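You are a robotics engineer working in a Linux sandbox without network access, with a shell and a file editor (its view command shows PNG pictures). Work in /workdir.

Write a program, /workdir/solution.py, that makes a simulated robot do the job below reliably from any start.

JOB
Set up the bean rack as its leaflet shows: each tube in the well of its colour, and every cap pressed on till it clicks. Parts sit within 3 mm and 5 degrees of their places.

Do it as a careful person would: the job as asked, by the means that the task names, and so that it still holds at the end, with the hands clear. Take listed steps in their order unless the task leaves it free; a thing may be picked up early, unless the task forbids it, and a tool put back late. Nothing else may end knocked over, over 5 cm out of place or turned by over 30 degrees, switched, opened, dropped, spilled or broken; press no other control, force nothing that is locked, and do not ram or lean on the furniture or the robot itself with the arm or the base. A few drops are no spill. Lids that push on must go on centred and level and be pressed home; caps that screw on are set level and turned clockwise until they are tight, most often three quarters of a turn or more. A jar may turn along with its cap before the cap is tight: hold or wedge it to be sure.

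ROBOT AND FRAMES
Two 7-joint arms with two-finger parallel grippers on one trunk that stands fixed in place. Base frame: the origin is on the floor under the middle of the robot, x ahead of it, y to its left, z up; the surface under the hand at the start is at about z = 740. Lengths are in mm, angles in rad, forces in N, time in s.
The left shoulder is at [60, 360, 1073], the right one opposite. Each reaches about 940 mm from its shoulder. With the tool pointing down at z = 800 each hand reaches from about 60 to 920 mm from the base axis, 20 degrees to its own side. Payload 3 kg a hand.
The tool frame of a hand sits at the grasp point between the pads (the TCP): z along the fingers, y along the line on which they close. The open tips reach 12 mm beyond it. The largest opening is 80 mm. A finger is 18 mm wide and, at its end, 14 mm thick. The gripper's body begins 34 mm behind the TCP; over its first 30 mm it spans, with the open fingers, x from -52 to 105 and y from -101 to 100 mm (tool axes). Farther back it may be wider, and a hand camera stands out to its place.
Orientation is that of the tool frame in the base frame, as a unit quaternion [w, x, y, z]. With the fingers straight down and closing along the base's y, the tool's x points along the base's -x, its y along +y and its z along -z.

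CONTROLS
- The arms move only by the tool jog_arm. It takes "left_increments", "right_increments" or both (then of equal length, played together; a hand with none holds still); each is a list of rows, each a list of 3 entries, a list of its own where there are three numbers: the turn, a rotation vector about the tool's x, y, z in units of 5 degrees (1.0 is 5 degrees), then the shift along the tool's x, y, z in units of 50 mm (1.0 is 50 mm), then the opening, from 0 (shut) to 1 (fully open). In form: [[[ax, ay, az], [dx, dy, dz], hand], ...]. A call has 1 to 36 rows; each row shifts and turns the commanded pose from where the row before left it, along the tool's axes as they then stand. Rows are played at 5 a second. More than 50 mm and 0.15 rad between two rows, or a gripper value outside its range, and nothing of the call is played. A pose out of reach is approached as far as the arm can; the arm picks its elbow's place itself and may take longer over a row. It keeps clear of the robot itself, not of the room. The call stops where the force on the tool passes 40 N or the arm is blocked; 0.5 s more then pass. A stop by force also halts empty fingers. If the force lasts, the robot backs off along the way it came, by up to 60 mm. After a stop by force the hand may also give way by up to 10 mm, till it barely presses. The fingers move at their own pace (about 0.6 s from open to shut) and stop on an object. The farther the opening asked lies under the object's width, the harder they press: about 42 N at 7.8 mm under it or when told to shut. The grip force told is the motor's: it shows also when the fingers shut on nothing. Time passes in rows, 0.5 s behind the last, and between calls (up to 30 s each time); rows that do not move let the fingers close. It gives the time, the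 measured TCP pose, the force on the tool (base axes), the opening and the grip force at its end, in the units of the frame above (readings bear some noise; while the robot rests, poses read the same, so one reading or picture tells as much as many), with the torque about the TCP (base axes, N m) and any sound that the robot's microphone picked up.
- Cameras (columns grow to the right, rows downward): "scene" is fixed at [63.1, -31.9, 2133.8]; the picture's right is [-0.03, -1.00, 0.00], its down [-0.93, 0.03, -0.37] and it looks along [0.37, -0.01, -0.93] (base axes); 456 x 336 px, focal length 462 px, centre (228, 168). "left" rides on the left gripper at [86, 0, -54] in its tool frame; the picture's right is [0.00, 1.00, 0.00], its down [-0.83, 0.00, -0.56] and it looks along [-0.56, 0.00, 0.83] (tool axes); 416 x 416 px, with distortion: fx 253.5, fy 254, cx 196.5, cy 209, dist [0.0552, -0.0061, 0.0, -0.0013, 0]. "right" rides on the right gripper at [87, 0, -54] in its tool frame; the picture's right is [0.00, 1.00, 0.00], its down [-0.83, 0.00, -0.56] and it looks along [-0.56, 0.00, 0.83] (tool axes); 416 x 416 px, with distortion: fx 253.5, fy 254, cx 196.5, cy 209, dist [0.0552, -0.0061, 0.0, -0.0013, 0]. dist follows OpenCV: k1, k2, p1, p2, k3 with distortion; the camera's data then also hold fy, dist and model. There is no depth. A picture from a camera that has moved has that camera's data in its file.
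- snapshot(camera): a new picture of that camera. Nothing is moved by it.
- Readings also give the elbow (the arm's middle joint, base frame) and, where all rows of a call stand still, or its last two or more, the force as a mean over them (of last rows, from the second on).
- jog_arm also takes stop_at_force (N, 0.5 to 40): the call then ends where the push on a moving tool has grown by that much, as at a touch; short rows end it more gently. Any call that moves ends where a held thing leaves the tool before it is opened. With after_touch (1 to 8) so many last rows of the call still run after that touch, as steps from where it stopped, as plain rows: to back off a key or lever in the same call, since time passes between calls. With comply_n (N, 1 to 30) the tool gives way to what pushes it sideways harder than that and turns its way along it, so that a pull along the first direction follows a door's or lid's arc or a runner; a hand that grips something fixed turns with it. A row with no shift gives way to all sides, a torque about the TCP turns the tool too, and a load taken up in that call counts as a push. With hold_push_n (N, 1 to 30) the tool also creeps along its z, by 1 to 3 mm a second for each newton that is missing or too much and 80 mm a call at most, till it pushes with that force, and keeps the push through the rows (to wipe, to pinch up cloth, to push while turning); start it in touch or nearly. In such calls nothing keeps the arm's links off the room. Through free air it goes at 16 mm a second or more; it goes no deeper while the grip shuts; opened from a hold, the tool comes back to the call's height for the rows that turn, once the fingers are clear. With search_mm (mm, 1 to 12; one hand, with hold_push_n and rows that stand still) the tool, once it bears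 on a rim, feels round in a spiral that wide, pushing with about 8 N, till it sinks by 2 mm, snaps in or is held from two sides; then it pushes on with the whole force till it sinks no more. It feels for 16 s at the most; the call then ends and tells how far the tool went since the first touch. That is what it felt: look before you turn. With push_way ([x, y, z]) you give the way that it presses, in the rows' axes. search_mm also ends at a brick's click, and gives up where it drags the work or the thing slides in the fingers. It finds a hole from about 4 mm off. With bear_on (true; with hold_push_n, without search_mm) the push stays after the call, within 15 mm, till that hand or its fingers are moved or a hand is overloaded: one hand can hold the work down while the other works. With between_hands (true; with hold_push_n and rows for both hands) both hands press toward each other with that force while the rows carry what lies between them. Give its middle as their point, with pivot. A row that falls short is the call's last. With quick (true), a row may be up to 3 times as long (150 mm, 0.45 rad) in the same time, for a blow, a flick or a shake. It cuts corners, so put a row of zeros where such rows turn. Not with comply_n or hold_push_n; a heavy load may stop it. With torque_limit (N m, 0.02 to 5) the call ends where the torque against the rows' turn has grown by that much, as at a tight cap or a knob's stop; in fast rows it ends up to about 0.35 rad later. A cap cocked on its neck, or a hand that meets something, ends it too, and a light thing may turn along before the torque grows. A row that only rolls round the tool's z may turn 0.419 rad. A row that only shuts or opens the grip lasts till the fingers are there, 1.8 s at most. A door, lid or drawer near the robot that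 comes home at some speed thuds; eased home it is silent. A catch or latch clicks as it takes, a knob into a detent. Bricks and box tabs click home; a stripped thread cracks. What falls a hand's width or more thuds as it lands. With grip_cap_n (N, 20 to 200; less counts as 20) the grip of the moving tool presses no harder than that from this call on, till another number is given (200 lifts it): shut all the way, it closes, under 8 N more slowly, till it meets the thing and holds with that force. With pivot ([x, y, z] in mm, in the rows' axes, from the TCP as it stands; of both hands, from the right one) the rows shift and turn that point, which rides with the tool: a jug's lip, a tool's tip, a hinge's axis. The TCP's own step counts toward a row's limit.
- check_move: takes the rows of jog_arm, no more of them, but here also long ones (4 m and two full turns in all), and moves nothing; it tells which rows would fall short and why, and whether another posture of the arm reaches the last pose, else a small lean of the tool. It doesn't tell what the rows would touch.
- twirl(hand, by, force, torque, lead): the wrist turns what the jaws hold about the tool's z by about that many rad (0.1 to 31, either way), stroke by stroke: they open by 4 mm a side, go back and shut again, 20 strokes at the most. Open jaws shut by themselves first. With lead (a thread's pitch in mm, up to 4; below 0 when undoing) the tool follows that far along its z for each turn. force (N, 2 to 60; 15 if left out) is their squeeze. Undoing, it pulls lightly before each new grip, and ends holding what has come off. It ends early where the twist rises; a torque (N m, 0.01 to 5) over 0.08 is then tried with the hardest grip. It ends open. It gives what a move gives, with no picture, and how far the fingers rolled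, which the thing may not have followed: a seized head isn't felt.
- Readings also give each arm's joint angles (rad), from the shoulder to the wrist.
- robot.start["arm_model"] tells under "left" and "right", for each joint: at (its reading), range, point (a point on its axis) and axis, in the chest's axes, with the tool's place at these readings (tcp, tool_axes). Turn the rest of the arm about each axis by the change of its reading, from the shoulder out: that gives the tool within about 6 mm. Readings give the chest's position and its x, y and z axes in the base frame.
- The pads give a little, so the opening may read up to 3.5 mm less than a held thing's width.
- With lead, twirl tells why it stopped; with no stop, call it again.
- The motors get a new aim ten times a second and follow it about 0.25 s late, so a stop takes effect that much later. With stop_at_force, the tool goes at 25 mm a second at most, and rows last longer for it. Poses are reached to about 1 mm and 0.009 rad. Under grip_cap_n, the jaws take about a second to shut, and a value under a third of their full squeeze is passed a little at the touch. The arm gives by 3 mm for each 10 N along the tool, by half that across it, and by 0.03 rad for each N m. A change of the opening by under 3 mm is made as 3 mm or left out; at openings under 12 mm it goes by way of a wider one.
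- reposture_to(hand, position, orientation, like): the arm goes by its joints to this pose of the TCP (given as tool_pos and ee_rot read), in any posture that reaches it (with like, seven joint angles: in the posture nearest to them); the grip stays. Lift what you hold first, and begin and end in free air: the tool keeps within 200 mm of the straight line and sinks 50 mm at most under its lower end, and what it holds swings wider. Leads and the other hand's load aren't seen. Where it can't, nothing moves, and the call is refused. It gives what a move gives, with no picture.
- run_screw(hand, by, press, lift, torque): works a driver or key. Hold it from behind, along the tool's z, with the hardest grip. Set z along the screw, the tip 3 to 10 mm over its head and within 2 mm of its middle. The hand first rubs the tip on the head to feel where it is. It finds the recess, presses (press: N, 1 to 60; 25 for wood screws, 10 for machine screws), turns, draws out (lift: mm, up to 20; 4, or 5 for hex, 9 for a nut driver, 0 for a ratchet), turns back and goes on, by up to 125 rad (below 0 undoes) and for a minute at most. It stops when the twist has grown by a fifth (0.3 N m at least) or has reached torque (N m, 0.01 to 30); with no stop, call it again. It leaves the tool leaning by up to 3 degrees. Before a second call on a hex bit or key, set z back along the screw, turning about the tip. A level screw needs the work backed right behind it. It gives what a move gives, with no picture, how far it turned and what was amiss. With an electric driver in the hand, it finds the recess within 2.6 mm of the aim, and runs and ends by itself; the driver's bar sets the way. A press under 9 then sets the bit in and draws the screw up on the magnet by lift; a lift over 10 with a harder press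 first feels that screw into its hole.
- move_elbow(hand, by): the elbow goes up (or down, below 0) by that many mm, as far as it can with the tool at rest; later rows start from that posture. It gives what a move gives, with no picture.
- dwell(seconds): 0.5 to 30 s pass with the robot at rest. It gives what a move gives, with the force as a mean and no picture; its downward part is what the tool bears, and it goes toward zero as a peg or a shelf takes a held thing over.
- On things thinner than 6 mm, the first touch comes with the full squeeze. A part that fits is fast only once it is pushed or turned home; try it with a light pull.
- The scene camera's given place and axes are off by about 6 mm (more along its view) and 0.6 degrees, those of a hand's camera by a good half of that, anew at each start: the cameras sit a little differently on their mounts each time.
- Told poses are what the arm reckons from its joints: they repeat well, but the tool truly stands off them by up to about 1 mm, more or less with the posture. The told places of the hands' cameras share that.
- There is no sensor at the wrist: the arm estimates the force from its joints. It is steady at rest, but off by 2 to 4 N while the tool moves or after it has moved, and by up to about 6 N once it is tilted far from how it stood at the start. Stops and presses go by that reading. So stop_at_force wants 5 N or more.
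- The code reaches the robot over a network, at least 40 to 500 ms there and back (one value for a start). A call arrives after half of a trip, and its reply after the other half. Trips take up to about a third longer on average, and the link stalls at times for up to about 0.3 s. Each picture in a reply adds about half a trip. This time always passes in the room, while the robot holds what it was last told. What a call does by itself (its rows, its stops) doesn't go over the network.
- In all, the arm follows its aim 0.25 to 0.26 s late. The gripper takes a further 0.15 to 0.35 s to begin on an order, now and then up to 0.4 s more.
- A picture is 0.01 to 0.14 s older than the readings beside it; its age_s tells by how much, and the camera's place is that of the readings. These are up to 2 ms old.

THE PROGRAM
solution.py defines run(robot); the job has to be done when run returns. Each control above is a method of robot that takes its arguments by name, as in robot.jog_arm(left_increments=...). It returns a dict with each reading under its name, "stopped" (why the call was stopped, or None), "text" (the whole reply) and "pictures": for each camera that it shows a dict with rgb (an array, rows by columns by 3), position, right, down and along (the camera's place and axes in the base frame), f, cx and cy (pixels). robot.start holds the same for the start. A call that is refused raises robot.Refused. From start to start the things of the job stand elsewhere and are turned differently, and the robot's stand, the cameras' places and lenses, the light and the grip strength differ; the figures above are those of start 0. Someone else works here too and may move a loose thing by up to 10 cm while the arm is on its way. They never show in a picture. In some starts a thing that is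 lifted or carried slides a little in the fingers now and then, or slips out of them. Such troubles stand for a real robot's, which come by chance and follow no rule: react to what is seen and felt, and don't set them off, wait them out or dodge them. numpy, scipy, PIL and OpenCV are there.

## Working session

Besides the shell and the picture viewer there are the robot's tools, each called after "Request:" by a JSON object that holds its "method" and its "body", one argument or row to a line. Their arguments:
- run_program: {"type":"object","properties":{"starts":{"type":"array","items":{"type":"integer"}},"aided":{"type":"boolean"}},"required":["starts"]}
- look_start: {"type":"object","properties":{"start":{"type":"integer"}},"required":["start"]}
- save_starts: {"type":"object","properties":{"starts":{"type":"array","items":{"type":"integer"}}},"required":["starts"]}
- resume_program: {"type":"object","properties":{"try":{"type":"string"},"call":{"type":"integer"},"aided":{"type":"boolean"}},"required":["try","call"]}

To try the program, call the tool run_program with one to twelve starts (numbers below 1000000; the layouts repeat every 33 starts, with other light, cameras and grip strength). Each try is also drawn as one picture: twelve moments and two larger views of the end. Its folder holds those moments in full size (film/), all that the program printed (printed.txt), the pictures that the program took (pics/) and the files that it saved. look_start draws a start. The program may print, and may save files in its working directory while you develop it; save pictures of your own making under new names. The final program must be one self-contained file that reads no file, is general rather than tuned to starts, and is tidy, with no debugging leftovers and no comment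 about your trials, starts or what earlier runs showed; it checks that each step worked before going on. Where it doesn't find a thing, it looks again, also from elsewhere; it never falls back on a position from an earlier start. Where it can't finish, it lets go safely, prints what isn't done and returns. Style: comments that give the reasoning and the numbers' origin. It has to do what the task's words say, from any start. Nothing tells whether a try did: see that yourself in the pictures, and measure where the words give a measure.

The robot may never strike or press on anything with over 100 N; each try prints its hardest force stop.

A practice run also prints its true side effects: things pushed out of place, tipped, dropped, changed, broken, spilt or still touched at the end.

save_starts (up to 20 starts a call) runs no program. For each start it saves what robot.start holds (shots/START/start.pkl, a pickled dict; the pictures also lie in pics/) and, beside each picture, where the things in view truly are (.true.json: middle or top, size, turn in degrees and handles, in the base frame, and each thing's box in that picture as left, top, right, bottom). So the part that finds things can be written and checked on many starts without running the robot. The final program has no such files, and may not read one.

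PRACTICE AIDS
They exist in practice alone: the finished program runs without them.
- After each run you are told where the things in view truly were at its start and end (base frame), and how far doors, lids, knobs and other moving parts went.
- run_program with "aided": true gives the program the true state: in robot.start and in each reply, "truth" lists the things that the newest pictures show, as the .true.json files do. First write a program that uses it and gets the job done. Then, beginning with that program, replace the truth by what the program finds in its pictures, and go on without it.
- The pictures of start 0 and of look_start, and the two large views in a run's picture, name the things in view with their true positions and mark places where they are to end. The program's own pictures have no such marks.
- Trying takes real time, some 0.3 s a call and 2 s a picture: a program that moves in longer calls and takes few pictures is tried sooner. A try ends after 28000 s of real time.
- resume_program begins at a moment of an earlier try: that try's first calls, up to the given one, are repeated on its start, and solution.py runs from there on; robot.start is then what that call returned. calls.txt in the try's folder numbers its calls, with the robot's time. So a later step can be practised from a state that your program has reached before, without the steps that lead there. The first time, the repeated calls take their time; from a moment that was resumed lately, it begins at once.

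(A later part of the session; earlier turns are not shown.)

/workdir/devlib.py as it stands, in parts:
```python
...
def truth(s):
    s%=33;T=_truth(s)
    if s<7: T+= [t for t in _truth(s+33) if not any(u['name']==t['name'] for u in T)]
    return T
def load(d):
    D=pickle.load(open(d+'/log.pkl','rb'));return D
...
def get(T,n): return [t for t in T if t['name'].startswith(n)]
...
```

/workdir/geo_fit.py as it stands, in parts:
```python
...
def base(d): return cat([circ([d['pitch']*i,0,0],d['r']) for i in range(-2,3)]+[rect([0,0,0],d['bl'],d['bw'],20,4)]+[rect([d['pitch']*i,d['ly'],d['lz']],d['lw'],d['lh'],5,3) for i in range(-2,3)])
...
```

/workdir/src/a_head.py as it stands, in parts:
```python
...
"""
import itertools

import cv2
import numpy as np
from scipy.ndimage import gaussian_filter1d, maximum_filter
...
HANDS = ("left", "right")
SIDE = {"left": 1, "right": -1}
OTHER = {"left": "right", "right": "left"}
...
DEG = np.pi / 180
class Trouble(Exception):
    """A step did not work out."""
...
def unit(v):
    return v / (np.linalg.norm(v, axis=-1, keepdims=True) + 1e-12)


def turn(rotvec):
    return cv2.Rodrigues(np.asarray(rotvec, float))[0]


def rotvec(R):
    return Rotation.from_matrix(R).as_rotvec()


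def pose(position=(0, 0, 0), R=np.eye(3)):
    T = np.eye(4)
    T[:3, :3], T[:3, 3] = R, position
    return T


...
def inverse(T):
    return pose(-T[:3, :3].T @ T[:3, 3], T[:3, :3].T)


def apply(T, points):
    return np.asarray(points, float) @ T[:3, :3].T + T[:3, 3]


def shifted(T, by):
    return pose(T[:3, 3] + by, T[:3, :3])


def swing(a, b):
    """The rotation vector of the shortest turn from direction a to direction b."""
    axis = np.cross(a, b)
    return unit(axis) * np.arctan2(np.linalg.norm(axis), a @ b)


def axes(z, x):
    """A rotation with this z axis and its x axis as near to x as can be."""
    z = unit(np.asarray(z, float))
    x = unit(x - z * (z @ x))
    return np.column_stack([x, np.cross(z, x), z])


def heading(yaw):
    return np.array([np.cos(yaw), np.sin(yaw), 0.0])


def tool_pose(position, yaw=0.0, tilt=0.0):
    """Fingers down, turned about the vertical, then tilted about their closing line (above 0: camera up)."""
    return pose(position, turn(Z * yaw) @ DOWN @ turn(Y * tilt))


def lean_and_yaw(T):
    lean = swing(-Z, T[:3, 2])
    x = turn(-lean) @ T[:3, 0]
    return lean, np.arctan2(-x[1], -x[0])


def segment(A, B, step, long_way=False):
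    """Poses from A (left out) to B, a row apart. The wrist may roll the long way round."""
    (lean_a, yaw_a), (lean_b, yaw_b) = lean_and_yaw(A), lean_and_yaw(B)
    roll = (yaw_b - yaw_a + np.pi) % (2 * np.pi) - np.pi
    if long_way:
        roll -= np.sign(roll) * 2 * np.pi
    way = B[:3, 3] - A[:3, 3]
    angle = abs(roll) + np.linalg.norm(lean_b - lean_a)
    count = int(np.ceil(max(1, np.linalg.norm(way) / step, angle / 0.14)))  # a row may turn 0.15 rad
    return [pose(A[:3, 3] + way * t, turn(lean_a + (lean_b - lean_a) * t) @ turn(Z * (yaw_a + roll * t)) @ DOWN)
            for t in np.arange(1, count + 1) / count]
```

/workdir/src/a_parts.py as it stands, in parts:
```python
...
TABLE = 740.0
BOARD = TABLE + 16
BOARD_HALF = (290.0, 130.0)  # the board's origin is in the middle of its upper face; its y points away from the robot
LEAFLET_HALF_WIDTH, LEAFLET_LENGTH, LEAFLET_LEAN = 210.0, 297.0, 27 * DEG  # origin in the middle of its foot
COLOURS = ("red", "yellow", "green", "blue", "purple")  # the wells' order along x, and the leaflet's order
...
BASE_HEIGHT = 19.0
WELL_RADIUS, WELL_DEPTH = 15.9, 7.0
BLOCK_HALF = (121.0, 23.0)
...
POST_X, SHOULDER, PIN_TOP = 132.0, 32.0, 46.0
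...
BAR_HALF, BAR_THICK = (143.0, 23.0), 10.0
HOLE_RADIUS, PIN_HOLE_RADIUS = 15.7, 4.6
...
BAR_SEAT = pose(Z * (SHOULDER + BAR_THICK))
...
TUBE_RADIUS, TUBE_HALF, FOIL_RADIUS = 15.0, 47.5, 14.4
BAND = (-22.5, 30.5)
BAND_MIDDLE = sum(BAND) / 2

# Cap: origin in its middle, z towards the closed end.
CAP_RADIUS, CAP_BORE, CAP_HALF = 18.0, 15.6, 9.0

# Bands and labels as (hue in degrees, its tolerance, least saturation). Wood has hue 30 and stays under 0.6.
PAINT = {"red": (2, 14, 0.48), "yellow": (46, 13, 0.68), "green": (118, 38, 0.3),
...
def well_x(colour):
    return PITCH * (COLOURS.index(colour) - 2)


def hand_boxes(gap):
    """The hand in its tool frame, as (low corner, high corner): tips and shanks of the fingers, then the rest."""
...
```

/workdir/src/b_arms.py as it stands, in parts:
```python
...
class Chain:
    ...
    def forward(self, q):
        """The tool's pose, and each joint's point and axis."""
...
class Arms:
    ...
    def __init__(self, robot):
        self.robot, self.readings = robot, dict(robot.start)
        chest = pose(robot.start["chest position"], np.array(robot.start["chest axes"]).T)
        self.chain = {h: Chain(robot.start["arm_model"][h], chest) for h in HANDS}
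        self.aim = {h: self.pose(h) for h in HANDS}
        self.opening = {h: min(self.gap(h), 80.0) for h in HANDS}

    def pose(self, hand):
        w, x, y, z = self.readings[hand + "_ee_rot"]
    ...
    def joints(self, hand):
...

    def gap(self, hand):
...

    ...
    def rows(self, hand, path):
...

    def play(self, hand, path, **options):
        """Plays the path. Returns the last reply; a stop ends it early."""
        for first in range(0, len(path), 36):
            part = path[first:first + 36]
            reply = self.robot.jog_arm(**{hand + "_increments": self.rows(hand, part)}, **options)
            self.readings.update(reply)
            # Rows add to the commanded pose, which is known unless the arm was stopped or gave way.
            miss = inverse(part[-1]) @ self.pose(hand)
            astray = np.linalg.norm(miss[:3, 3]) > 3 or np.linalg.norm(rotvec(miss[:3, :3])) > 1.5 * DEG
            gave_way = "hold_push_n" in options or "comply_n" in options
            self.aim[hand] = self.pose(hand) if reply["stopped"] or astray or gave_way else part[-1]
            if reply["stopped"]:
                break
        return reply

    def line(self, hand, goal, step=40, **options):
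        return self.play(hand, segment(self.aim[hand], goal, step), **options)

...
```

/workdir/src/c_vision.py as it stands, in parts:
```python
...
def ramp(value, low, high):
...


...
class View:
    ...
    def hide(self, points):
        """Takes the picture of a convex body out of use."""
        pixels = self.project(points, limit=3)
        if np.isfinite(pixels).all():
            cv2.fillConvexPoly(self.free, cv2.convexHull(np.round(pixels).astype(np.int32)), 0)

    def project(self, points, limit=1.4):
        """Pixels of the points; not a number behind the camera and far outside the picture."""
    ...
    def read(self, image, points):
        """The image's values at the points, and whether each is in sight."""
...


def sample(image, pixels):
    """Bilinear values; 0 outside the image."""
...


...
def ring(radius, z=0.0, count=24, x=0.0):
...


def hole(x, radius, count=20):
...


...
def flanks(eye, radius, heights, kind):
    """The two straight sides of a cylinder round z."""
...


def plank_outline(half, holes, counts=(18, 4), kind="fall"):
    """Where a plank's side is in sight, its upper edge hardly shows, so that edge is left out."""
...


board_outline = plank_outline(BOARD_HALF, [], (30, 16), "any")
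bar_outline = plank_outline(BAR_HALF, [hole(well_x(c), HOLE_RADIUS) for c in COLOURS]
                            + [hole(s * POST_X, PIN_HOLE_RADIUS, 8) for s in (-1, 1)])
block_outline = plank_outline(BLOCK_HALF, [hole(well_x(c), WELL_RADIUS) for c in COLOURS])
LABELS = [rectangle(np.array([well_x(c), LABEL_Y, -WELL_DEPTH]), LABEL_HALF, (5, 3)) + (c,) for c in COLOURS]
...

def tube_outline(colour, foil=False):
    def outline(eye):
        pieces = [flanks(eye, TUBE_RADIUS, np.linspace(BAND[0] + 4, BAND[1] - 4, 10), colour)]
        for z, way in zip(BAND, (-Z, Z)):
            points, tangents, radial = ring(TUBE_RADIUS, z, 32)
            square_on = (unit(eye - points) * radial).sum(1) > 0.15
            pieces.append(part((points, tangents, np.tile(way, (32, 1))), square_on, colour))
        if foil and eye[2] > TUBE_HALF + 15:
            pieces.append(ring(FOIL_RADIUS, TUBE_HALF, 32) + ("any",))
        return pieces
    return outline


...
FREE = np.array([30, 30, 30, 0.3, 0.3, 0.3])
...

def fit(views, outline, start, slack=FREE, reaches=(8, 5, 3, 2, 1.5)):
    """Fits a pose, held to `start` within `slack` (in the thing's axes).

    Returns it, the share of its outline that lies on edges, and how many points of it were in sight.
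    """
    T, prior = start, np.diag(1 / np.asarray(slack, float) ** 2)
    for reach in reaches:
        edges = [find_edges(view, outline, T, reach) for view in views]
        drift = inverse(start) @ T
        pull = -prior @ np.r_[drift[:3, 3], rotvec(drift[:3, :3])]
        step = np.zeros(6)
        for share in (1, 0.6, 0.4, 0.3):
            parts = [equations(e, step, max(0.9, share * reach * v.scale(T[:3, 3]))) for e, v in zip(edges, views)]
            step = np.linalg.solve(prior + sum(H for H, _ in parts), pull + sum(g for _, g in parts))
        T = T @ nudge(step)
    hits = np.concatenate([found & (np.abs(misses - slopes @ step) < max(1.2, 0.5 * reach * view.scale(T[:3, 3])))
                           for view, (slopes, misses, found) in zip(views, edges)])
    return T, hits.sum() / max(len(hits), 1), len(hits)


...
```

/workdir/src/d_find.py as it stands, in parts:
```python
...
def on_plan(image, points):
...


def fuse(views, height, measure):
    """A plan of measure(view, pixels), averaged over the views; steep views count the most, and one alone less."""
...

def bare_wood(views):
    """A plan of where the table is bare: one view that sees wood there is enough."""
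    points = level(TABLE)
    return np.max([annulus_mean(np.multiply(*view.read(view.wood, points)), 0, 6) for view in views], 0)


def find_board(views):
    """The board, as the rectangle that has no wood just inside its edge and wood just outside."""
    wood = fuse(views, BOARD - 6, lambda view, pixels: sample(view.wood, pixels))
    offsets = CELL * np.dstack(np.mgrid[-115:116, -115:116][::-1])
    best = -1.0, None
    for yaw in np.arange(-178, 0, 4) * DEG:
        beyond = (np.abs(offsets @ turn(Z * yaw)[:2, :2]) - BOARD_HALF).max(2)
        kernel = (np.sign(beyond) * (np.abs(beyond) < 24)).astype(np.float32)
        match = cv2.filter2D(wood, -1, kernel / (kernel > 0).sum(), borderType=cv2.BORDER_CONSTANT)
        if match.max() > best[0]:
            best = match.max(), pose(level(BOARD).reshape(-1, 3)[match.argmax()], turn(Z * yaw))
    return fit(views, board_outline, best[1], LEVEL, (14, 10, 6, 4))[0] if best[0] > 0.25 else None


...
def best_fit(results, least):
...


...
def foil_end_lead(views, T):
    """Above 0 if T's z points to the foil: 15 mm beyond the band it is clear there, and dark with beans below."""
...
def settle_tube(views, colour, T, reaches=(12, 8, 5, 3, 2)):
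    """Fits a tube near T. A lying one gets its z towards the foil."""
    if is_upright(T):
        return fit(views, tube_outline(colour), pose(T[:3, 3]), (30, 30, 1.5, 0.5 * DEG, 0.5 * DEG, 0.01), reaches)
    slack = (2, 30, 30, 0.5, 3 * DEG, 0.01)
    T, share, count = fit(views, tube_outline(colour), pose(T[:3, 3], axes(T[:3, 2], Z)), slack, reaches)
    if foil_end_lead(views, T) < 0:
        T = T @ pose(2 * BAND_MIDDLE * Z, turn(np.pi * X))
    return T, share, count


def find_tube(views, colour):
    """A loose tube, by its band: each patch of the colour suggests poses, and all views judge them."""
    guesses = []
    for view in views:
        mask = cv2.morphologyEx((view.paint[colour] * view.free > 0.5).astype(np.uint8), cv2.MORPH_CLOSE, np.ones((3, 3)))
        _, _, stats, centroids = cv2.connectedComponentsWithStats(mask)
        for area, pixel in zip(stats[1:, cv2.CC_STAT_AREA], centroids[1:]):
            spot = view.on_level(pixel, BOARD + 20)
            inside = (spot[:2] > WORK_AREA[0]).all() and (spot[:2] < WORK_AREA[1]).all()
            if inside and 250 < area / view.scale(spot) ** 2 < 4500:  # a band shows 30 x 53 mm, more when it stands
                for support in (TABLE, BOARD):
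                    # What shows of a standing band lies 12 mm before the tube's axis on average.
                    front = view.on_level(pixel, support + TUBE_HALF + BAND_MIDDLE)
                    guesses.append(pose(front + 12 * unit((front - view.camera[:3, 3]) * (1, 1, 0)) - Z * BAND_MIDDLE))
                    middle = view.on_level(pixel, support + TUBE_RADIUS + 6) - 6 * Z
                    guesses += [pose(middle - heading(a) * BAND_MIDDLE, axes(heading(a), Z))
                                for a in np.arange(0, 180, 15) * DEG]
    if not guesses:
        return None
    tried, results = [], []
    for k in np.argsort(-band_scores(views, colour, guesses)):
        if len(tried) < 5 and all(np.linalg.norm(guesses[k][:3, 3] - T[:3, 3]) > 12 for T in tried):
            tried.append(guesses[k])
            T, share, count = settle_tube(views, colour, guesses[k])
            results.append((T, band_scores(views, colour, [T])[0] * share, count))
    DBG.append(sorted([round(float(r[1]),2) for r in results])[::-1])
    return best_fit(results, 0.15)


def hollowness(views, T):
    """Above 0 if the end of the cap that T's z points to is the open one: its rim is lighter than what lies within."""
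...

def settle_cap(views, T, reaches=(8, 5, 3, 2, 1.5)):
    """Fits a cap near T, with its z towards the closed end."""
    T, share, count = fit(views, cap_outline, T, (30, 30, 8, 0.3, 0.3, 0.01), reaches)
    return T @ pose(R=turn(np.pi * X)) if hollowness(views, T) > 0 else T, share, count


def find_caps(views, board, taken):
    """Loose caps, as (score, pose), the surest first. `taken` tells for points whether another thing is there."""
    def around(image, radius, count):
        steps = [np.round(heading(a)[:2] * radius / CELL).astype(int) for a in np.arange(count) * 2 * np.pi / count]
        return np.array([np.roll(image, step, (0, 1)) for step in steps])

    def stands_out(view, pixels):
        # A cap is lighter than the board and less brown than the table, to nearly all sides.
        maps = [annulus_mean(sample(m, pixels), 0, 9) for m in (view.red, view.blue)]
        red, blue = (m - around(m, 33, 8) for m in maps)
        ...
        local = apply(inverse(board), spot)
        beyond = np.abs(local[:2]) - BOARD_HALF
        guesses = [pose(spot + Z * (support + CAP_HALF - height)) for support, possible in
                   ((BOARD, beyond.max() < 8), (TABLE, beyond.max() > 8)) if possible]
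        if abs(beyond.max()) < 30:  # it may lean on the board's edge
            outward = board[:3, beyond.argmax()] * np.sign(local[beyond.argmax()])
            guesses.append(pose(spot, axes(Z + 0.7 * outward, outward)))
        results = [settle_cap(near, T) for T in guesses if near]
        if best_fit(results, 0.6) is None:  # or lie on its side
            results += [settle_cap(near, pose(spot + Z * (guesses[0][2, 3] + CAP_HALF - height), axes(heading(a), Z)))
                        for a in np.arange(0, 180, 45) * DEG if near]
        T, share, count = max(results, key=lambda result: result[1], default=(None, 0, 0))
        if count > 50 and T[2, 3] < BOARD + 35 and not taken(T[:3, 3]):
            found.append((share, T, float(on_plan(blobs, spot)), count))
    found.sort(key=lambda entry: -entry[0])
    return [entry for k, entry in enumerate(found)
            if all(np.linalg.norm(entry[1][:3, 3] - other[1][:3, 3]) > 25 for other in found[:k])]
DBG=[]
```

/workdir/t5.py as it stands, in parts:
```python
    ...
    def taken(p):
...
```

```bash
cd /workdir && python3 - <<'E'
s=open('src/c_vision.py').read()
s=s.replace('''        pixels = self.project(points, limit=3)
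        if np.isfinite(pixels).all():
            cv2.fillConvexPoly''','''        pixels = self.project(points, limit=3)
        pixels = pixels[np.isfinite(pixels).all(1)]
        if len(pixels):
            cv2.fillConvexPoly''')
s=s.replace('''def fit(views, outline, start, slack=FREE, reaches=(8, 5, 3, 2, 1.5)):
    """Fits a pose, held to `start` within `slack` (in the thing's axes).
''','''def fit(views, outline, start, slack=FREE, reaches=(8, 5, 3, 2, 1.5), frame=np.eye(4)):
    """Fits a pose, held to `start` within `slack` (shifts and turns in the axes of `frame`).
''')
s=s.replace('''    T, prior = start, np.diag(1 / np.asarray(slack, float) ** 2)
''','''    scaled = np.kron(np.eye(2), frame[:3, :3].T @ start[:3, :3]) / np.asarray(slack, float)[:, None]
    T, prior = start, scaled.T @ scaled
''')
s=s.replace('''def bar_outline''','''def bar_outline''')
s=s.replace('''bar_outline = plank_outline(BAR_HALF, [hole(well_x(c), HOLE_RADIUS) for c in COLOURS]
                            + [hole(s * POST_X, PIN_HOLE_RADIUS, 8) for s in (-1, 1)])
''','''bar_outline = plank_outline(BAR_HALF, [hole(well_x(c), HOLE_RADIUS) for c in COLOURS]
                            + [hole(s * POST_X, PIN_HOLE_RADIUS, 8) for s in (-1, 1)])
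''')
s=s.replace('''def tube_outline(colour, foil=False):
    def outline(eye):
        pieces = [flanks(eye, TUBE_RADIUS, np.linspace(BAND[0] + 4, BAND[1] - 4, 10), colour)]
        for z, way in zip(BAND, (-Z, Z)):
            points, tangents, radial = ring(TUBE_RADIUS, z, 32)
            square_on = (unit(eye - points) * radial).sum(1) > 0.15
            pieces.append(part((points, tangents, np.tile(way, (32, 1))), square_on, colour))
        if foil and eye[2] > TUBE_HALF + 15:
            pieces.append(ring(FOIL_RADIUS, TUBE_HALF, 32) + ("any",))
        return pieces
    return outline
''','''def rack_outline(eye):
    """The base with the bar on it: the bar, and the labels where it does not hide them."""
    labels = [part(p, np.full(len(p[0]), eye[1] < 0.1 * eye[2]), p[3]) for p in LABELS]
    return labels + [(p[0] + BAR_SEAT[:3, 3],) + p[1:] for p in bar_outline(eye - BAR_SEAT[:3, 3])]


def tube_outline(colour, foil=False, in_rack=False):
    def outline(eye):
        lowest = 4 if in_rack else BAND[0]  # the bar's upper face lies 2 mm over a seated tube's middle
        pieces = [flanks(eye, TUBE_RADIUS, np.linspace(lowest + 4, BAND[1] - 4, 10), colour)]
        for z, way in zip(BAND, (-Z, Z)):
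            points, tangents, radial = ring(TUBE_RADIUS, z, 32)
            square_on = (unit(eye - points) * radial).sum(1) > 0.15
            pieces.append(part((points, tangents, np.tile(way, (32, 1))), square_on & (z >= lowest), colour))
        if foil and eye[2] > TUBE_HALF + 15:
            pieces.append(ring(FOIL_RADIUS, TUBE_HALF, 32) + ("any",))
        return pieces
    return outline
''')
open('src/c_vision.py','w').write(s)

s=open('src/d_find.py').read()
s=s.replace('''    slack = (2, 30, 30, 0.5, 3 * DEG, 0.01)
    T, share, count = fit(views, tube_outline(colour), pose(T[:3, 3], axes(T[:3, 2], Z)), slack, reaches)
    if foil_end_lead(views, T) < 0:
        T = T @ pose(2 * BAND_MIDDLE * Z, turn(np.pi * X))
    return T, share, count
''','''    T, share, count = fit(views, tube_outline(colour), T, (30, 30, 3, 0.3, 0.3, 0.5), reaches)
    return T @ TUBE_REVERSED if foil_end_lead(views, T) < 0 else T, share, count
''')
s=s.replace("    DBG.append(sorted([round(float(r[1]),2) for r in results])[::-1])\n","").replace("DBG=[]\n","")
a=s.index('def bare_wood');b=s.index('def find_board')
s=s[:a]+'''def wood_plan(views, height):
    return fuse(views, height, lambda view, pixels: sample(view.wood, pixels))


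'''+s[b:]
s=s.replace("    wood = fuse(views, BOARD - 6, lambda view, pixels: sample(view.wood, pixels))\n","    wood = wood_plan(views, BOARD - 6)\n")
a=s.index('def settle_cap');b=s.index('def find_caps')
s=s[:a]+'''def settle_cap(views, T):
    """Fits a cap near T, with its z towards the closed end. One that is nearly flat stands on the table or board."""
    T, share, count = fit(views, cap_outline, T, (30, 30, 8, 0.3, 0.3, 0.3), (10, 8, 5, 3, 2, 1.5))
    support = min(TABLE, BOARD, key=lambda height: abs(T[2, 3] - CAP_HALF - height))
    if abs(T[2, 2]) > np.cos(14 * DEG) and abs(T[2, 3] - CAP_HALF - support) < 4:
        T = pose((T[0, 3], T[1, 3], support + CAP_HALF))
    return T @ REVERSED if hollowness(views, T) > 0 else T, share, count


'''+s[b:]
s=s.replace('"""Loose caps, as (score, pose), the surest first.','"""The poses of loose caps, the surest first.')
a=s.index("        if best_fit(results, 0.6) is None")
s=s[:a]+'''        if best_fit(results, 0.7) is None:  # or lie on its side
            results += [settle_cap(near, pose(spot + Z * (guesses[0][2, 3] + CAP_HALF - height), axes(heading(a), Z)))
                        for a in np.arange(0, 180, 45) * DEG if near]
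        T, share, count = max(results, key=lambda result: result[1], default=(None, 0, 0))
        if share > 0.68 and count > 60 and T[2, 3] < BOARD + 35 and not taken(T[:3, 3]):
            found.append((share, T))
    found = [T for _, T in sorted(found, key=lambda entry: -entry[0])]
    return [T for k, T in enumerate(found) if all(distance(T, other) > 25 for other in found[:k])]
'''
open('src/d_find.py','w').write(s)

s=open('src/a_head.py').read()
s=s.replace('''def swing(a, b):''','''def distance(A, B):
    return np.linalg.norm(A[:3, 3] - B[:3, 3])


def angle_between(A, B):
    return np.linalg.norm(rotvec(A[:3, :3].T @ B[:3, :3]))


def swing(a, b):''')
s=s.replace('''def segment(A, B''','''def lean_of(tool):
    return np.arccos(np.clip(-tool[2, 2], -1, 1))


def wrapped(angle):
    return (angle + np.pi) % (2 * np.pi) - np.pi


def segment(A, B''')
s=s.replace("roll = (yaw_b - yaw_a + np.pi) % (2 * np.pi) - np.pi","roll = wrapped(yaw_b - yaw_a)")
s=s.replace("import itertools\n","import itertools\nfrom collections import namedtuple\nfrom functools import lru_cache\n")
open('src/a_head.py','w').write(s)

s=open('src/a_parts.py').read()
s=s.replace('''BAND_MIDDLE = sum(BAND) / 2
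''','''BAND_MIDDLE = sum(BAND) / 2
REVERSED = pose(R=turn(np.pi * X))
TUBE_REVERSED = pose(2 * BAND_MIDDLE * Z) @ REVERSED  # the same band with the foil at its other end
''')
s=s.replace('''CAP_RADIUS, CAP_BORE, CAP_HALF = 18.0, 15.6, 9.0
''','''CAP_RADIUS, CAP_BORE, CAP_HALF = 18.0, 15.6, 9.0
CAP_SEAT = pose(Z * (TUBE_HALF + 4 - CAP_HALF))  # once it has clicked, its top lies 4 mm over the foil
''')
open('src/a_parts.py','w').write(s)

s=open('src/b_arms.py').read()
a=s.index('    def play(self');b=s.index('    def line(self')
s=s[:a]+'''    def note(self, reply):
        self.readings.update(reply)
        self.clicked |= any(sound in str(reply.get("heard")) for sound in ("snap", "click"))
        return reply

    def play(self, hand, path, **options):
        """Plays the path. Returns why it ended early, or None."""
        for first in range(0, len(path), 36):
            part = path[first:first + 36]
            stop = self.note(self.robot.jog_arm(**{hand + "_increments": self.rows(hand, part)}, **options))["stopped"]
            # Rows add to the commanded pose, which is known unless the arm was stopped or gave way.
            T = self.pose(hand)
            if not stop and (distance(part[-1], T) > 12 or angle_between(part[-1], T) > 5 * DEG):
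                stop = "it fell short"
            self.aim[hand] = T if stop or "hold_push_n" in options else part[-1]
            if stop:
                return stop
        return None

    def travel(self, hand, path):
        stop = self.play(hand, path)
        if stop:
            raise Trouble(f"the {hand} arm was stopped on its way: {stop}")

'''+s[b:]
s=s.replace('''        self.opening = {h: min(self.gap(h), 80.0) for h in HANDS}
''','''        self.opening = {h: min(self.gap(h), 80.0) for h in HANDS}
        self.clicked = False
''')
open('src/b_arms.py','w').write(s)
E
cat > src/e_room.py <<'E'


# ---------------------------------------------------------------- the room and the parts in it

ROOMY = 15.0  # more clearance than this makes no difference


class Solid:
    """A box between two corners in the frame T, or the cylinder round z that fills it, to be kept `margin` off."""

    def __init__(self, T, box, is_round=False, margin=2.5):
        low, high = np.array(box, float)
        self.T, self.half = T @ pose((low + high) / 2), (high - low) / 2
        self.is_round, self.margin = is_round, margin
        self.top = self.T[2, 3] + np.abs(self.T[2, :3]) @ self.half

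    def distance(self, points):
        local = np.abs((points - self.T[:3, 3]) @ self.T[:3, :3])
        if self.is_round:
            local[..., 0], local[..., 1] = np.hypot(local[..., 0], local[..., 1]), 0
        beyond = local - self.half
        return np.linalg.norm(beyond.clip(0), axis=-1) + np.minimum(beyond.max(-1), 0) - self.margin

    def skin(self, spacing):
        ticks = [np.linspace(-half, half, int(2 * half / spacing) + 2) for half in self.half]
        points = np.stack(np.meshgrid(*ticks), -1).reshape(-1, 3)
        points = points[(np.abs(points) > self.half - 0.01).any(1)]
        if self.is_round:
            points[:, :2] /= np.maximum(np.hypot(points[:, 0], points[:, 1]) / self.half[0], 1)[:, None]
        return apply(self.T, points)


@lru_cache(maxsize=None)
def hand_skin(gap):
    """Points on the hand, each with a radius: the body's are sparser than the fingers', so they are thicker."""
    skins = [Solid(np.eye(4), box).skin(7 if k < 6 else 14) for k, box in enumerate(hand_boxes(gap))]
    return np.vstack([np.c_[skin, np.full(len(skin), 0 if k < 6 else 3)] for k, skin in enumerate(skins)])


def clearance(skin, path, solids):
    """The least room between the solids and a skin that is carried along the path."""
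    path, least = np.array(path), ROOMY
    points = skin[:, :3] @ path[:, :3, :3].transpose(0, 2, 1) + path[:, None, :3, 3]
    radii = np.broadcast_to(skin[:, 3], points.shape[:2])
    lowest, span = points[..., 2] - radii, (np.linalg.norm(skin[:, :3], axis=1) + skin[:, 3]).max()
    for solid in solids:
        near = (solid.distance(path[:, :3, 3]) < span + least)[:, None] & (lowest < solid.top + solid.margin + least)
        if near.any():
            least = min(least, (solid.distance(points[near]) - radii[near]).min())
    return least


class Part:
    """A part of the rack. T is its pose, or None while that is unknown; `grip` is its pose in the hand that holds it."""
    boxes, is_round, width, step = [], False, 0.0, 30  # step: mm a row while it is carried
    entry = 0.0  # how far over its seat it first meets the rack

    def __init__(self, name):
        self.name, self.T, self.hand, self.grip = name, None, None, None
        self.seated, self.failures = False, 0

    def solids(self, T=None):
        return [Solid(self.T if T is None else T, box, self.is_round) for box in self.boxes]

    def skin(self, T):
        return np.vstack([solid.skin(8) for solid in self.solids(T)])

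    def spins(self):
        """The turns about its z that leave it looking the same."""
        return [pose(R=turn(Z * a * DEG)) for a in range(0, 360, 15 if self.is_round else 180)]

    def grasps(self):
        """(cost, tool pose in its frame): the fingers close across it, at any slant about their closing line."""
        first = pose(R=axes(Z, self.T[2, :3] + 1e-3 * X)) if self.is_round else np.eye(4)  # x points uphill
        return [(cost, first @ pose(spot) @ spin @ tool_pose((0, 0, 0), 0, slant * DEG) @ pose(-Z * back))
                for cost, slant, spot, back in self.holds() for spin in (self.spins() if self.is_round else HALF_TURNS)]


HALF_TURNS = [np.eye(4), pose(R=turn(Z * np.pi))]
SLANTS = (0, -12, 12, -24, 24)


class Base(Part):
    boxes = [((-143, -46, -BASE_HEIGHT), (143, 30, -WELL_DEPTH)), ((-121, -23, -WELL_DEPTH), (121, 23, 0))]
    boxes += [((x - 9, -9, -WELL_DEPTH), (x + 9, 9, PIN_TOP)) for x in (-POST_X, POST_X)]
    width, step = 2 * BLOCK_HALF[1], 18  # it weighs 16 N, and the fingers get only 6 mm of the block
    outline = staticmethod(base_outline)

    def holds(self):
        """(cost, slant, spot, how far the TCP stays back). The tips stop 3 mm over the plate, and then feel for it."""
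        return [((slant / 12) ** 2, slant, Z * (3 - WELL_DEPTH), 12 + 9 * np.tan(abs(slant) * DEG))
                for slant in (0, -6, 6, -12, 12, -18, 18, -25, 25)]


class Bar(Part):
    boxes = [((-143, -23, -BAR_THICK), (143, 23, 0))]
    width, entry = 2 * BAR_HALF[1], PIN_TOP - SHOULDER
    outline = staticmethod(bar_outline)

    def holds(self):
        return [((x / 70) ** 2 + (slant / 15) ** 2 + (back + 3) / 4, slant, X * x, back)
                for x in range(-125, 126, 25) for slant in SLANTS for back in (-3, 1, 4.5)]


class Tube(Part):
    boxes, is_round = [((-TUBE_RADIUS, -TUBE_RADIUS, -TUBE_HALF), (TUBE_RADIUS, TUBE_RADIUS, TUBE_HALF))], True
    width, entry = 2 * TUBE_RADIUS, BAR_SEAT[2, 3] + WELL_DEPTH

    def __init__(self, colour):
        super().__init__(colour + " tube")
        self.colour, self.outline = colour, tube_outline(colour, foil=True)

    def holds(self):
        """From the foil end, or from the side. There the camera had best be away from the end that is handed over."""
        return [((slant / 15) ** 2, slant, Z * (TUBE_HALF - 15), 0) for slant in SLANTS] + [
            (cost + back / 4 + (side < 0), side * 90 + slant, Z * z, back)
            for cost, z in ((0, 0), (0.5, -14), (1.5, -28), (6, 14), (7, 28))
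            for side in (-1, 1) for slant in SLANTS for back in (0, 2, 5)]


class Cap(Part):
    boxes, is_round = [((-CAP_RADIUS, -CAP_RADIUS, -CAP_HALF), (CAP_RADIUS, CAP_RADIUS, CAP_HALF))], True
    width, entry = 2 * CAP_RADIUS, 2 * CAP_HALF - 4
    outline = staticmethod(cap_outline)

    def __init__(self, tube):
        super().__init__(f"cap for the {tube.name}")
        self.tube, self.clicked = tube, False

    def holds(self):
        """With the TCP 5.5 mm short of its middle, the tips stay 2.5 mm over what it stands on."""
        return [((((slant + 90) % 180 - 90) / 15) ** 2 + (back - 5.5) / 3, slant, 0 * Z, back)
                for slant in range(-180, 180, 12) for back in (5.5, 7.5, 10)]


class Room:
    """What the hands have to keep clear of."""

    def __init__(self):
        self.base, self.bar, self.tubes = Base("base"), Bar("guide bar"), [Tube(colour) for colour in COLOURS]
        self.caps = [Cap(tube) for tube in self.tubes]
        self.parts = [self.base, self.bar] + self.tubes + self.caps
        self.board = self.leaflet = self.wood = None

    def held_by(self, hand):
        return next((p for p in self.parts if p.hand == hand), None)

    def standing(self):
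        return [p for p in self.parts if p.T is not None and not p.hand]

    def solids(self, without=()):
        solids = [Solid(np.eye(4), ((0, -2000, 0), (2000, 2000, TABLE)), margin=1)]
        if self.board is not None:
            x, y = BOARD_HALF
            boxes = [((-x, -y, TABLE - BOARD), (x, y, 0))] + [((r - 5, -105, 0), (r + 5, -45, 9)) for r in (-75, 75)]
            solids += [Solid(self.board, box, margin=1) for box in boxes]  # the board, and the bar's rests on it
            solids.append(Solid(self.board, ((-2000, 340, -20), (2000, 900, 2000))))  # the wall
        if self.leaflet is not None:
            sheet = (-LEAFLET_HALF_WIDTH, 0, 0), (LEAFLET_HALF_WIDTH, 150, LEAFLET_LENGTH)
            solids.append(Solid(self.leaflet @ pose(R=turn(-X * LEAFLET_LEAN)), sheet, margin=10))
        return solids + [solid for p in self.standing() if p not in without for solid in p.solids()]

    def clutter(self, points):
        """How much of the table under these points is covered, by whatever thing: 0 to 1."""
        on_board = (np.abs(apply(inverse(self.board), points)[:, :2]) < np.add(BOARD_HALF, 8)).all(1)
        return np.mean(~on_board * ramp(on_plan(self.wood, points), 0.6, 0.2))

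    def seat_of(self, part):
        if part is self.bar:
            return self.base.T @ BAR_SEAT
        if part in self.tubes:
            return self.base.T @ pose((well_x(part.colour), 0, TUBE_HALF - WELL_DEPTH))
        return part.tube.T @ CAP_SEAT
E
cat > src/f_plan.py <<'E'


# ---------------------------------------------------------------- planning

HOVER = 90.0     # from this far back, the point between the pads' way lies in the middle of the picture
TRAVEL = 10.0    # clearance on the way: the arm cuts corners a little
SPARES = (12, 7)  # how much wider than a part the fingers open, if there is room and if there is not
WRIST = np.array([[0, 0, 0, 75.0]])  # a ball round each wrist joint
PARK = {hand: tool_pose((400, 430 * SIDE[hand], 1080), -25 * DEG * SIDE[hand]) for hand in HANDS}
MEETING = np.array([480.0, 0, 980])  # where a part changes hands

State = namedtuple("State", "tool joints")
Move = namedtuple("Move", "cost hand tool opening route end")  # the route leads to a pose short of `tool`


def awkwardness(hand, tool):
    """A cheap guess of how badly the pose suits the arm. Its last joint is midway with the camera 45 degrees outward."""
    lean, yaw = lean_and_yaw(tool)
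    natural = np.arctan2(tool[1, 3] - 360 * SIDE[hand], tool[0, 3] - 60) - 45 * DEG * SIDE[hand]
    return (wrapped(yaw - natural) / (130 * DEG)) ** 2 + max(0, -SIDE[hand] * tool[1, 3] / 100)


def crowding(room):
    return 2 * ramp(room, 8, 0) ** 2


def cheapest(options, work_out, enough=4):
    """The best result of work_out(*option) over options that begin with a lower bound of its cost."""
    results = []
    for option in sorted(options, key=lambda option: option[0]):
        if len(results) == enough or any(result.cost <= option[0] for result in results):
            break
        results += filter(None, [work_out(*option)])
    return min(results, key=lambda result: result.cost, default=None)


class Planner:
    """Chooses grasps and ways that keep clear of the room and within the arms' reach. The idle arm is parked."""

    def __init__(self, arms, room):
        self.arms, self.room = arms, room

    def state(self, hand):
        return State(self.arms.aim[hand], self.arms.joints(hand))

    def follow(self, hand, state, path, solids):
        """The state at the path's end, if the arm can follow it with its wrist clear."""
        chain = self.arms.chain[hand]
        track = chain.follow(state.joints, path)
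        if track is None:
            return None
        wrist = [pose(point) for q in track[::-3] for point in chain.forward(q)[1][5:]]
        return State(path[-1], track[-1]) if clearance(WRIST, wrist, solids) > 0 else None

    def strain(self, hand, state):
        """A cost for joints near their ends and for a nearly straight elbow."""
        low, high = self.arms.chain[hand].range.T
        return (ramp(np.minimum(state.joints - low, high - state.joints), 0.4, 0.1).sum()
                + 2 * ramp(state.joints[3], 1.0, 0.65))

    def route(self, hand, state, goal, opening, solids, load=None, grip=None):
        """The lowest clear way: straight, or up, across and down. Returns its rows and the state at its end."""
        skin, step, start = hand_skin(opening), 40, state.tool
        if load:
            points = load.skin(grip)
            skin, step = np.vstack([skin, np.c_[points, np.zeros(len(points))]]), load.step
        if clearance(skin, [goal], solids) < 0:
            return None, None
        top = max(start[2, 3], goal[2, 3])
        levels = [[shifted(T, Z * (top + rise - T[2, 3])) for T in (start, goal)] for rise in range(0, 260, 20)]
        for long_way in (False, True):
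            if self.arms.chain[hand].follow(state.joints, segment(start, goal, 80, long_way)) is None:
                continue
            for a, b in [(start, goal)] + levels:
                if (clearance(skin, [a, b], solids) >= TRAVEL
                        and clearance(skin, segment(a, b, 20, long_way), solids) >= TRAVEL):
                    # A row at rest in each corner lets the arm catch up.
                    path = (segment(start, a, step) + [a] + segment(a, b, step, long_way) + [b] + segment(b, goal, step))
                    end = self.follow(hand, state, path, solids)
                    if end and clearance(skin, segment(b, goal, 15), solids) >= 0:
                        return path, end
                    break
        return None, None

    def reach(self, cost, hand, state, tool, hover, part, solids, grip=None):
        """The move that brings the fingers to `tool`, in a straight line from `hover`; with a grip, carrying the part."""
        for spare in SPARES:
            opening = part.width + spare
            if clearance(hand_skin(opening), [tool], solids) < 0:
                continue
            room = clearance(hand_skin(opening), segment(hover, tool, 12), solids)
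            if room < 0:
                continue
            route, end = self.route(hand, state, hover, opening, solids, part if grip is not None else None, grip)
            end = end and self.follow(hand, end, segment(hover, tool, 45), solids)
            if end is None:
                return None
            # The table, the board and the part itself are bound to be near, and are known well.
            others = [s for s in solids[2:] if s.distance(tool[:3, 3]) > 8]
            cost += (spare != SPARES[0]) + crowding(clearance(hand_skin(opening), segment(hover, tool, 30), others))
            return Move(cost + self.strain(hand, end) + len(route) / 60, hand, tool, opening, route, end)
        return None

    def put(self, part, places, hand, state, grip, most_lean=28):
        """How to bring a held part to one of the places, each a (cost, pose)."""
        solids, options = self.room.solids(without=[part]), []
        for cost, place in places:
            tool = place @ inverse(grip)
            if lean_of(tool) < most_lean * DEG:
                options.append((cost + (lean_of(tool) / (25 * DEG)) ** 2 + awkwardness(hand, tool), tool))
        return cheapest(options, lambda cost, tool: self.reach(
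            cost, hand, state, tool, shifted(tool, Z * (part.entry + 25)), part, solids, grip), enough=3)

    def grasp_options(self, part):
        tools = [(cost, part.T @ grasp) for cost, grasp in part.grasps()]
        return [(cost + (lean_of(tool) / (25 * DEG)) ** 2, tool) for cost, tool in tools if lean_of(tool) < 42 * DEG]

    def pick(self, part, places, without=()):
        """How to take a part, if possible so that the same hand can bring it to one of the places."""
        solids, options = self.room.solids(without), []
        for (cost, tool), hand in itertools.product(self.grasp_options(part), HANDS):
            # Whether the part can be put straight in its place shows in its slant; else it has to change hands.
            askew = tool[:3, 2] @ part.T[:3, 2] > -np.cos(28 * DEG)
            if SIDE[hand] * tool[1, 3] > -200:  # beyond this the parked arm is in the way
                options.append((cost + 6 * askew + awkwardness(hand, tool), hand, tool, askew))

        def work_out(cost, hand, tool, askew):
            move = self.reach(cost, hand, self.state(hand), tool, tool @ pose(-Z * HOVER), part, solids)
            if move is None:
                return None
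            skin = apply(tool, hand_skin(move.opening)[:, :3])
            extra = 5 * self.room.clutter(skin[np.argsort(skin[:, 2])[:200]])
            if places and not askew and not self.put(part, places, hand, move.end, inverse(tool) @ part.T):
                if not part.is_round:
                    return None
                extra += 6
            return move._replace(cost=move.cost + extra)

        return cheapest(options, work_out, enough=8)

    def handover(self, part, places):
        """The giver's route to the meeting, and the taker's move to hold the part from its upper end."""
        giver, taker, solids = part.hand, OTHER[part.hand], self.room.solids()
        giver_boxes = hand_boxes(part.width)
        holds = []  # the taker's tool in the giver's tool frame
        for cost, grasp in part.grasps():
            hold = part.grip @ grasp
            if grasp[2, 2] < -np.cos(13 * DEG):
                room = clearance(hand_skin(part.width + SPARES[0]), segment(hold @ pose(-Z * HOVER), hold, 30),
                                 [Solid(np.eye(4), box) for box in giver_boxes])
                holds += [(cost + crowding(room), hold)] * int(room > 1)
        offers = [tool_pose(MEETING, -SIDE[giver] * (90 + swivel) * DEG, -lean * DEG) @ pose(R=turn(Z * roll * DEG))
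                  for swivel in (0, -20, 20) for lean in range(15, 106, 15) for roll in range(0, 360, 30)]
        options = []
        for (k, offer), (cost, hold) in itertools.product(enumerate(offers), holds):
            tool = offer @ hold
            if SIDE[taker] * tool[1, 2] < 0 and tool[2, 2] < 0.3:  # the taker comes from its own side
                options.append((cost + sum((lean_of(T) / (60 * DEG)) ** 2 + 2 * T[0, 2] ** 2 - T[0, 2] + awkwardness(h, T)
                                           for h, T in ((giver, offer), (taker, tool))), k, tool))

        @lru_cache(maxsize=None)
        def offering(k):
            route, end = self.route(giver, self.state(giver), offers[k], part.width + SPARES[0], solids, part, part.grip)
            back = end and self.follow(giver, end, segment(offers[k], offers[k] @ pose(-Z * HOVER), 45), solids)
            return (route, self.strain(giver, end)) if back else (None, 0)

        def work_out(cost, k, tool):
            route, strain = offering(k)
            around = solids + [Solid(offers[k], box) for box in giver_boxes] + part.solids(offers[k] @ part.grip)
            move = route and self.reach(cost + strain, taker, self.state(taker), tool, tool @ pose(-Z * HOVER), part, around)
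            if move and self.put(part, places, taker, move.end, inverse(tool) @ offers[k] @ part.grip):
                return move._replace(route=(route, move.route))
            return None

        return cheapest(sorted(options, key=lambda option: option[0])[:300], work_out, enough=3)

    def sites(self):
        """Places for the base on the table before the board, where both hands reach all wells with ease.

        The finished rack must leave room to take the other parts. The table's edge is 400 mm before the board's middle.
        """
        room = self.room
        solids, needs = room.solids(without=[room.base]), []
        for part in room.standing():
            if part is not room.base and apply(inverse(room.board), part.T[:3, 3])[1] < -80:
                skin, options = hand_skin(part.width + SPARES[0]), sorted(self.grasp_options(part), key=lambda o: o[0])
                clear = (tool for _, tool in options if clearance(skin, [tool], solids) >= 0)
                needs.append([apply(tool, skin[::3, :3]) for tool in itertools.islice(clear, 24 if abs(part.T[2, 2]) > 0.7 else 4)])
        sites = []
        for x, y in itertools.product(range(-250, 251, 25), (-335, -320, -305, -290)):
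            T = room.board @ pose((x, y, TABLE + BASE_HEIGHT - BOARD))
            rack = Solid(T, ((-143, -46, -BASE_HEIGHT), (143, 46, 90)))
            upper = Solid(T, ((-143, -23, -BASE_HEIGHT), (143, 23, 90)))
            if abs(T[1, 3]) < 170 and clearance(np.c_[rack.skin(12), np.zeros(len(rack.skin(12)))], [np.eye(4)], solids[1:]) > 5:
                cost = (T[1, 3] / 100) ** 2 + ((y + 305) / 40) ** 2 + 20 * room.clutter(rack.skin(20))
                cost += sum(6 * ramp(upper.distance(np.array(skins)).min(1).max(), 25, 0) ** 2 for skins in needs if skins)
                sites.append((cost, T))
        sites.sort(key=lambda site: site[0])
        return [(cost, T @ spin) for cost, T in sites[:4] for spin in HALF_TURNS]

    def spare_places(self, part, R):
        """Free places on the table where a part can be left, standing or lying as near to the rotation R as it can."""
        up = np.sign(R[2, 2]) * Z
        if isinstance(part, Tube) and R[2, 2] < 0.7:
            up = unit(R[:, 2] * (1, 1, 0) + 1e-6 * X)
        R = turn(swing(R[:, 2], up)) @ R
        skin = part.skin(pose(R=R))
        skin, solids, places = np.c_[skin, np.full(len(skin), 25)], self.room.solids(without=[part])[1:], []
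        for x, y, yaw in itertools.product(range(-400, 401, 50), range(-320, -180, 45), (0, 90, 180, 270)):
            T = self.room.board @ pose((x, y, TABLE - BOARD - skin[:, 2].min()))
            T[:3, :3] = turn(Z * yaw * DEG) @ R
            if clearance(skin, [T], solids) > 0:
                near_rack = ramp(min(s.distance(T[:3, 3]) for s in self.room.base.solids()), 170, 60)
                places.append((4 * near_rack + 20 * self.room.clutter(apply(T, skin[:, :3])) + distance(T, part.T) / 300, T))
        return places
E
python3 -c "
from devlib import *
print(len(hand_skin(42)))
T=truth(0)
for t in T[:4]+get(T,'tube cap')[2:3]+get(T,'green'): print(t)"
```

```text
1238
{'name': 'bean rack base', 'centre': [699.0, 17.0, 788.0], 'size': [286.0, 80.0, 65.0], 'yaw': -91.0, 'tilt': 0, 'foot_top_z': [756.0, 821.0], 'box': [163, 131, 251, 154]}
{'name': 'oak guide bar', 'centre': [565.0, 18.0, 770.0], 'size': [286.0, 46.0, 10.0], 'yaw': -91.0, 'tilt': 0, 'foot_top_z': [765.0, 775.0], 'box': [161, 172, 252, 188]}
{'name': 'red bean tube', 'centre': [550.0, 281.0, 804.0], 'size': [30.0, 30.0, 95.0], 'yaw': -173.0, 'tilt': 0, 'foot_top_z': [756.0, 851.0], 'box': [113, 172, 129, 192]}
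{'name': 'yellow bean tube', 'centre': [646.0, 302.0, 803.0], 'size': [30.0, 30.0, 95.0], 'yaw': 22.0, 'tilt': 0, 'foot_top_z': [756.0, 851.0], 'box': [108, 143, 123, 163]}
{'name': 'tube cap', 'centre': [492.0, -90.0, 757.0], 'size': [36.0, 36.0, 18.0], 'yaw': -121.0, 'tilt': 31, 'foot_top_z': [736.0, 777.0], 'box': [236, 196, 248, 208]}
{'name': 'green bean tube', 'centre': [442.0, 197.0, 755.0], 'size': [30.0, 30.0, 95.0], 'yaw': -77.0, 'tilt': 90, 'foot_top_z': [737.0, 772.0], 'box': [143, 204, 157, 236]}
```

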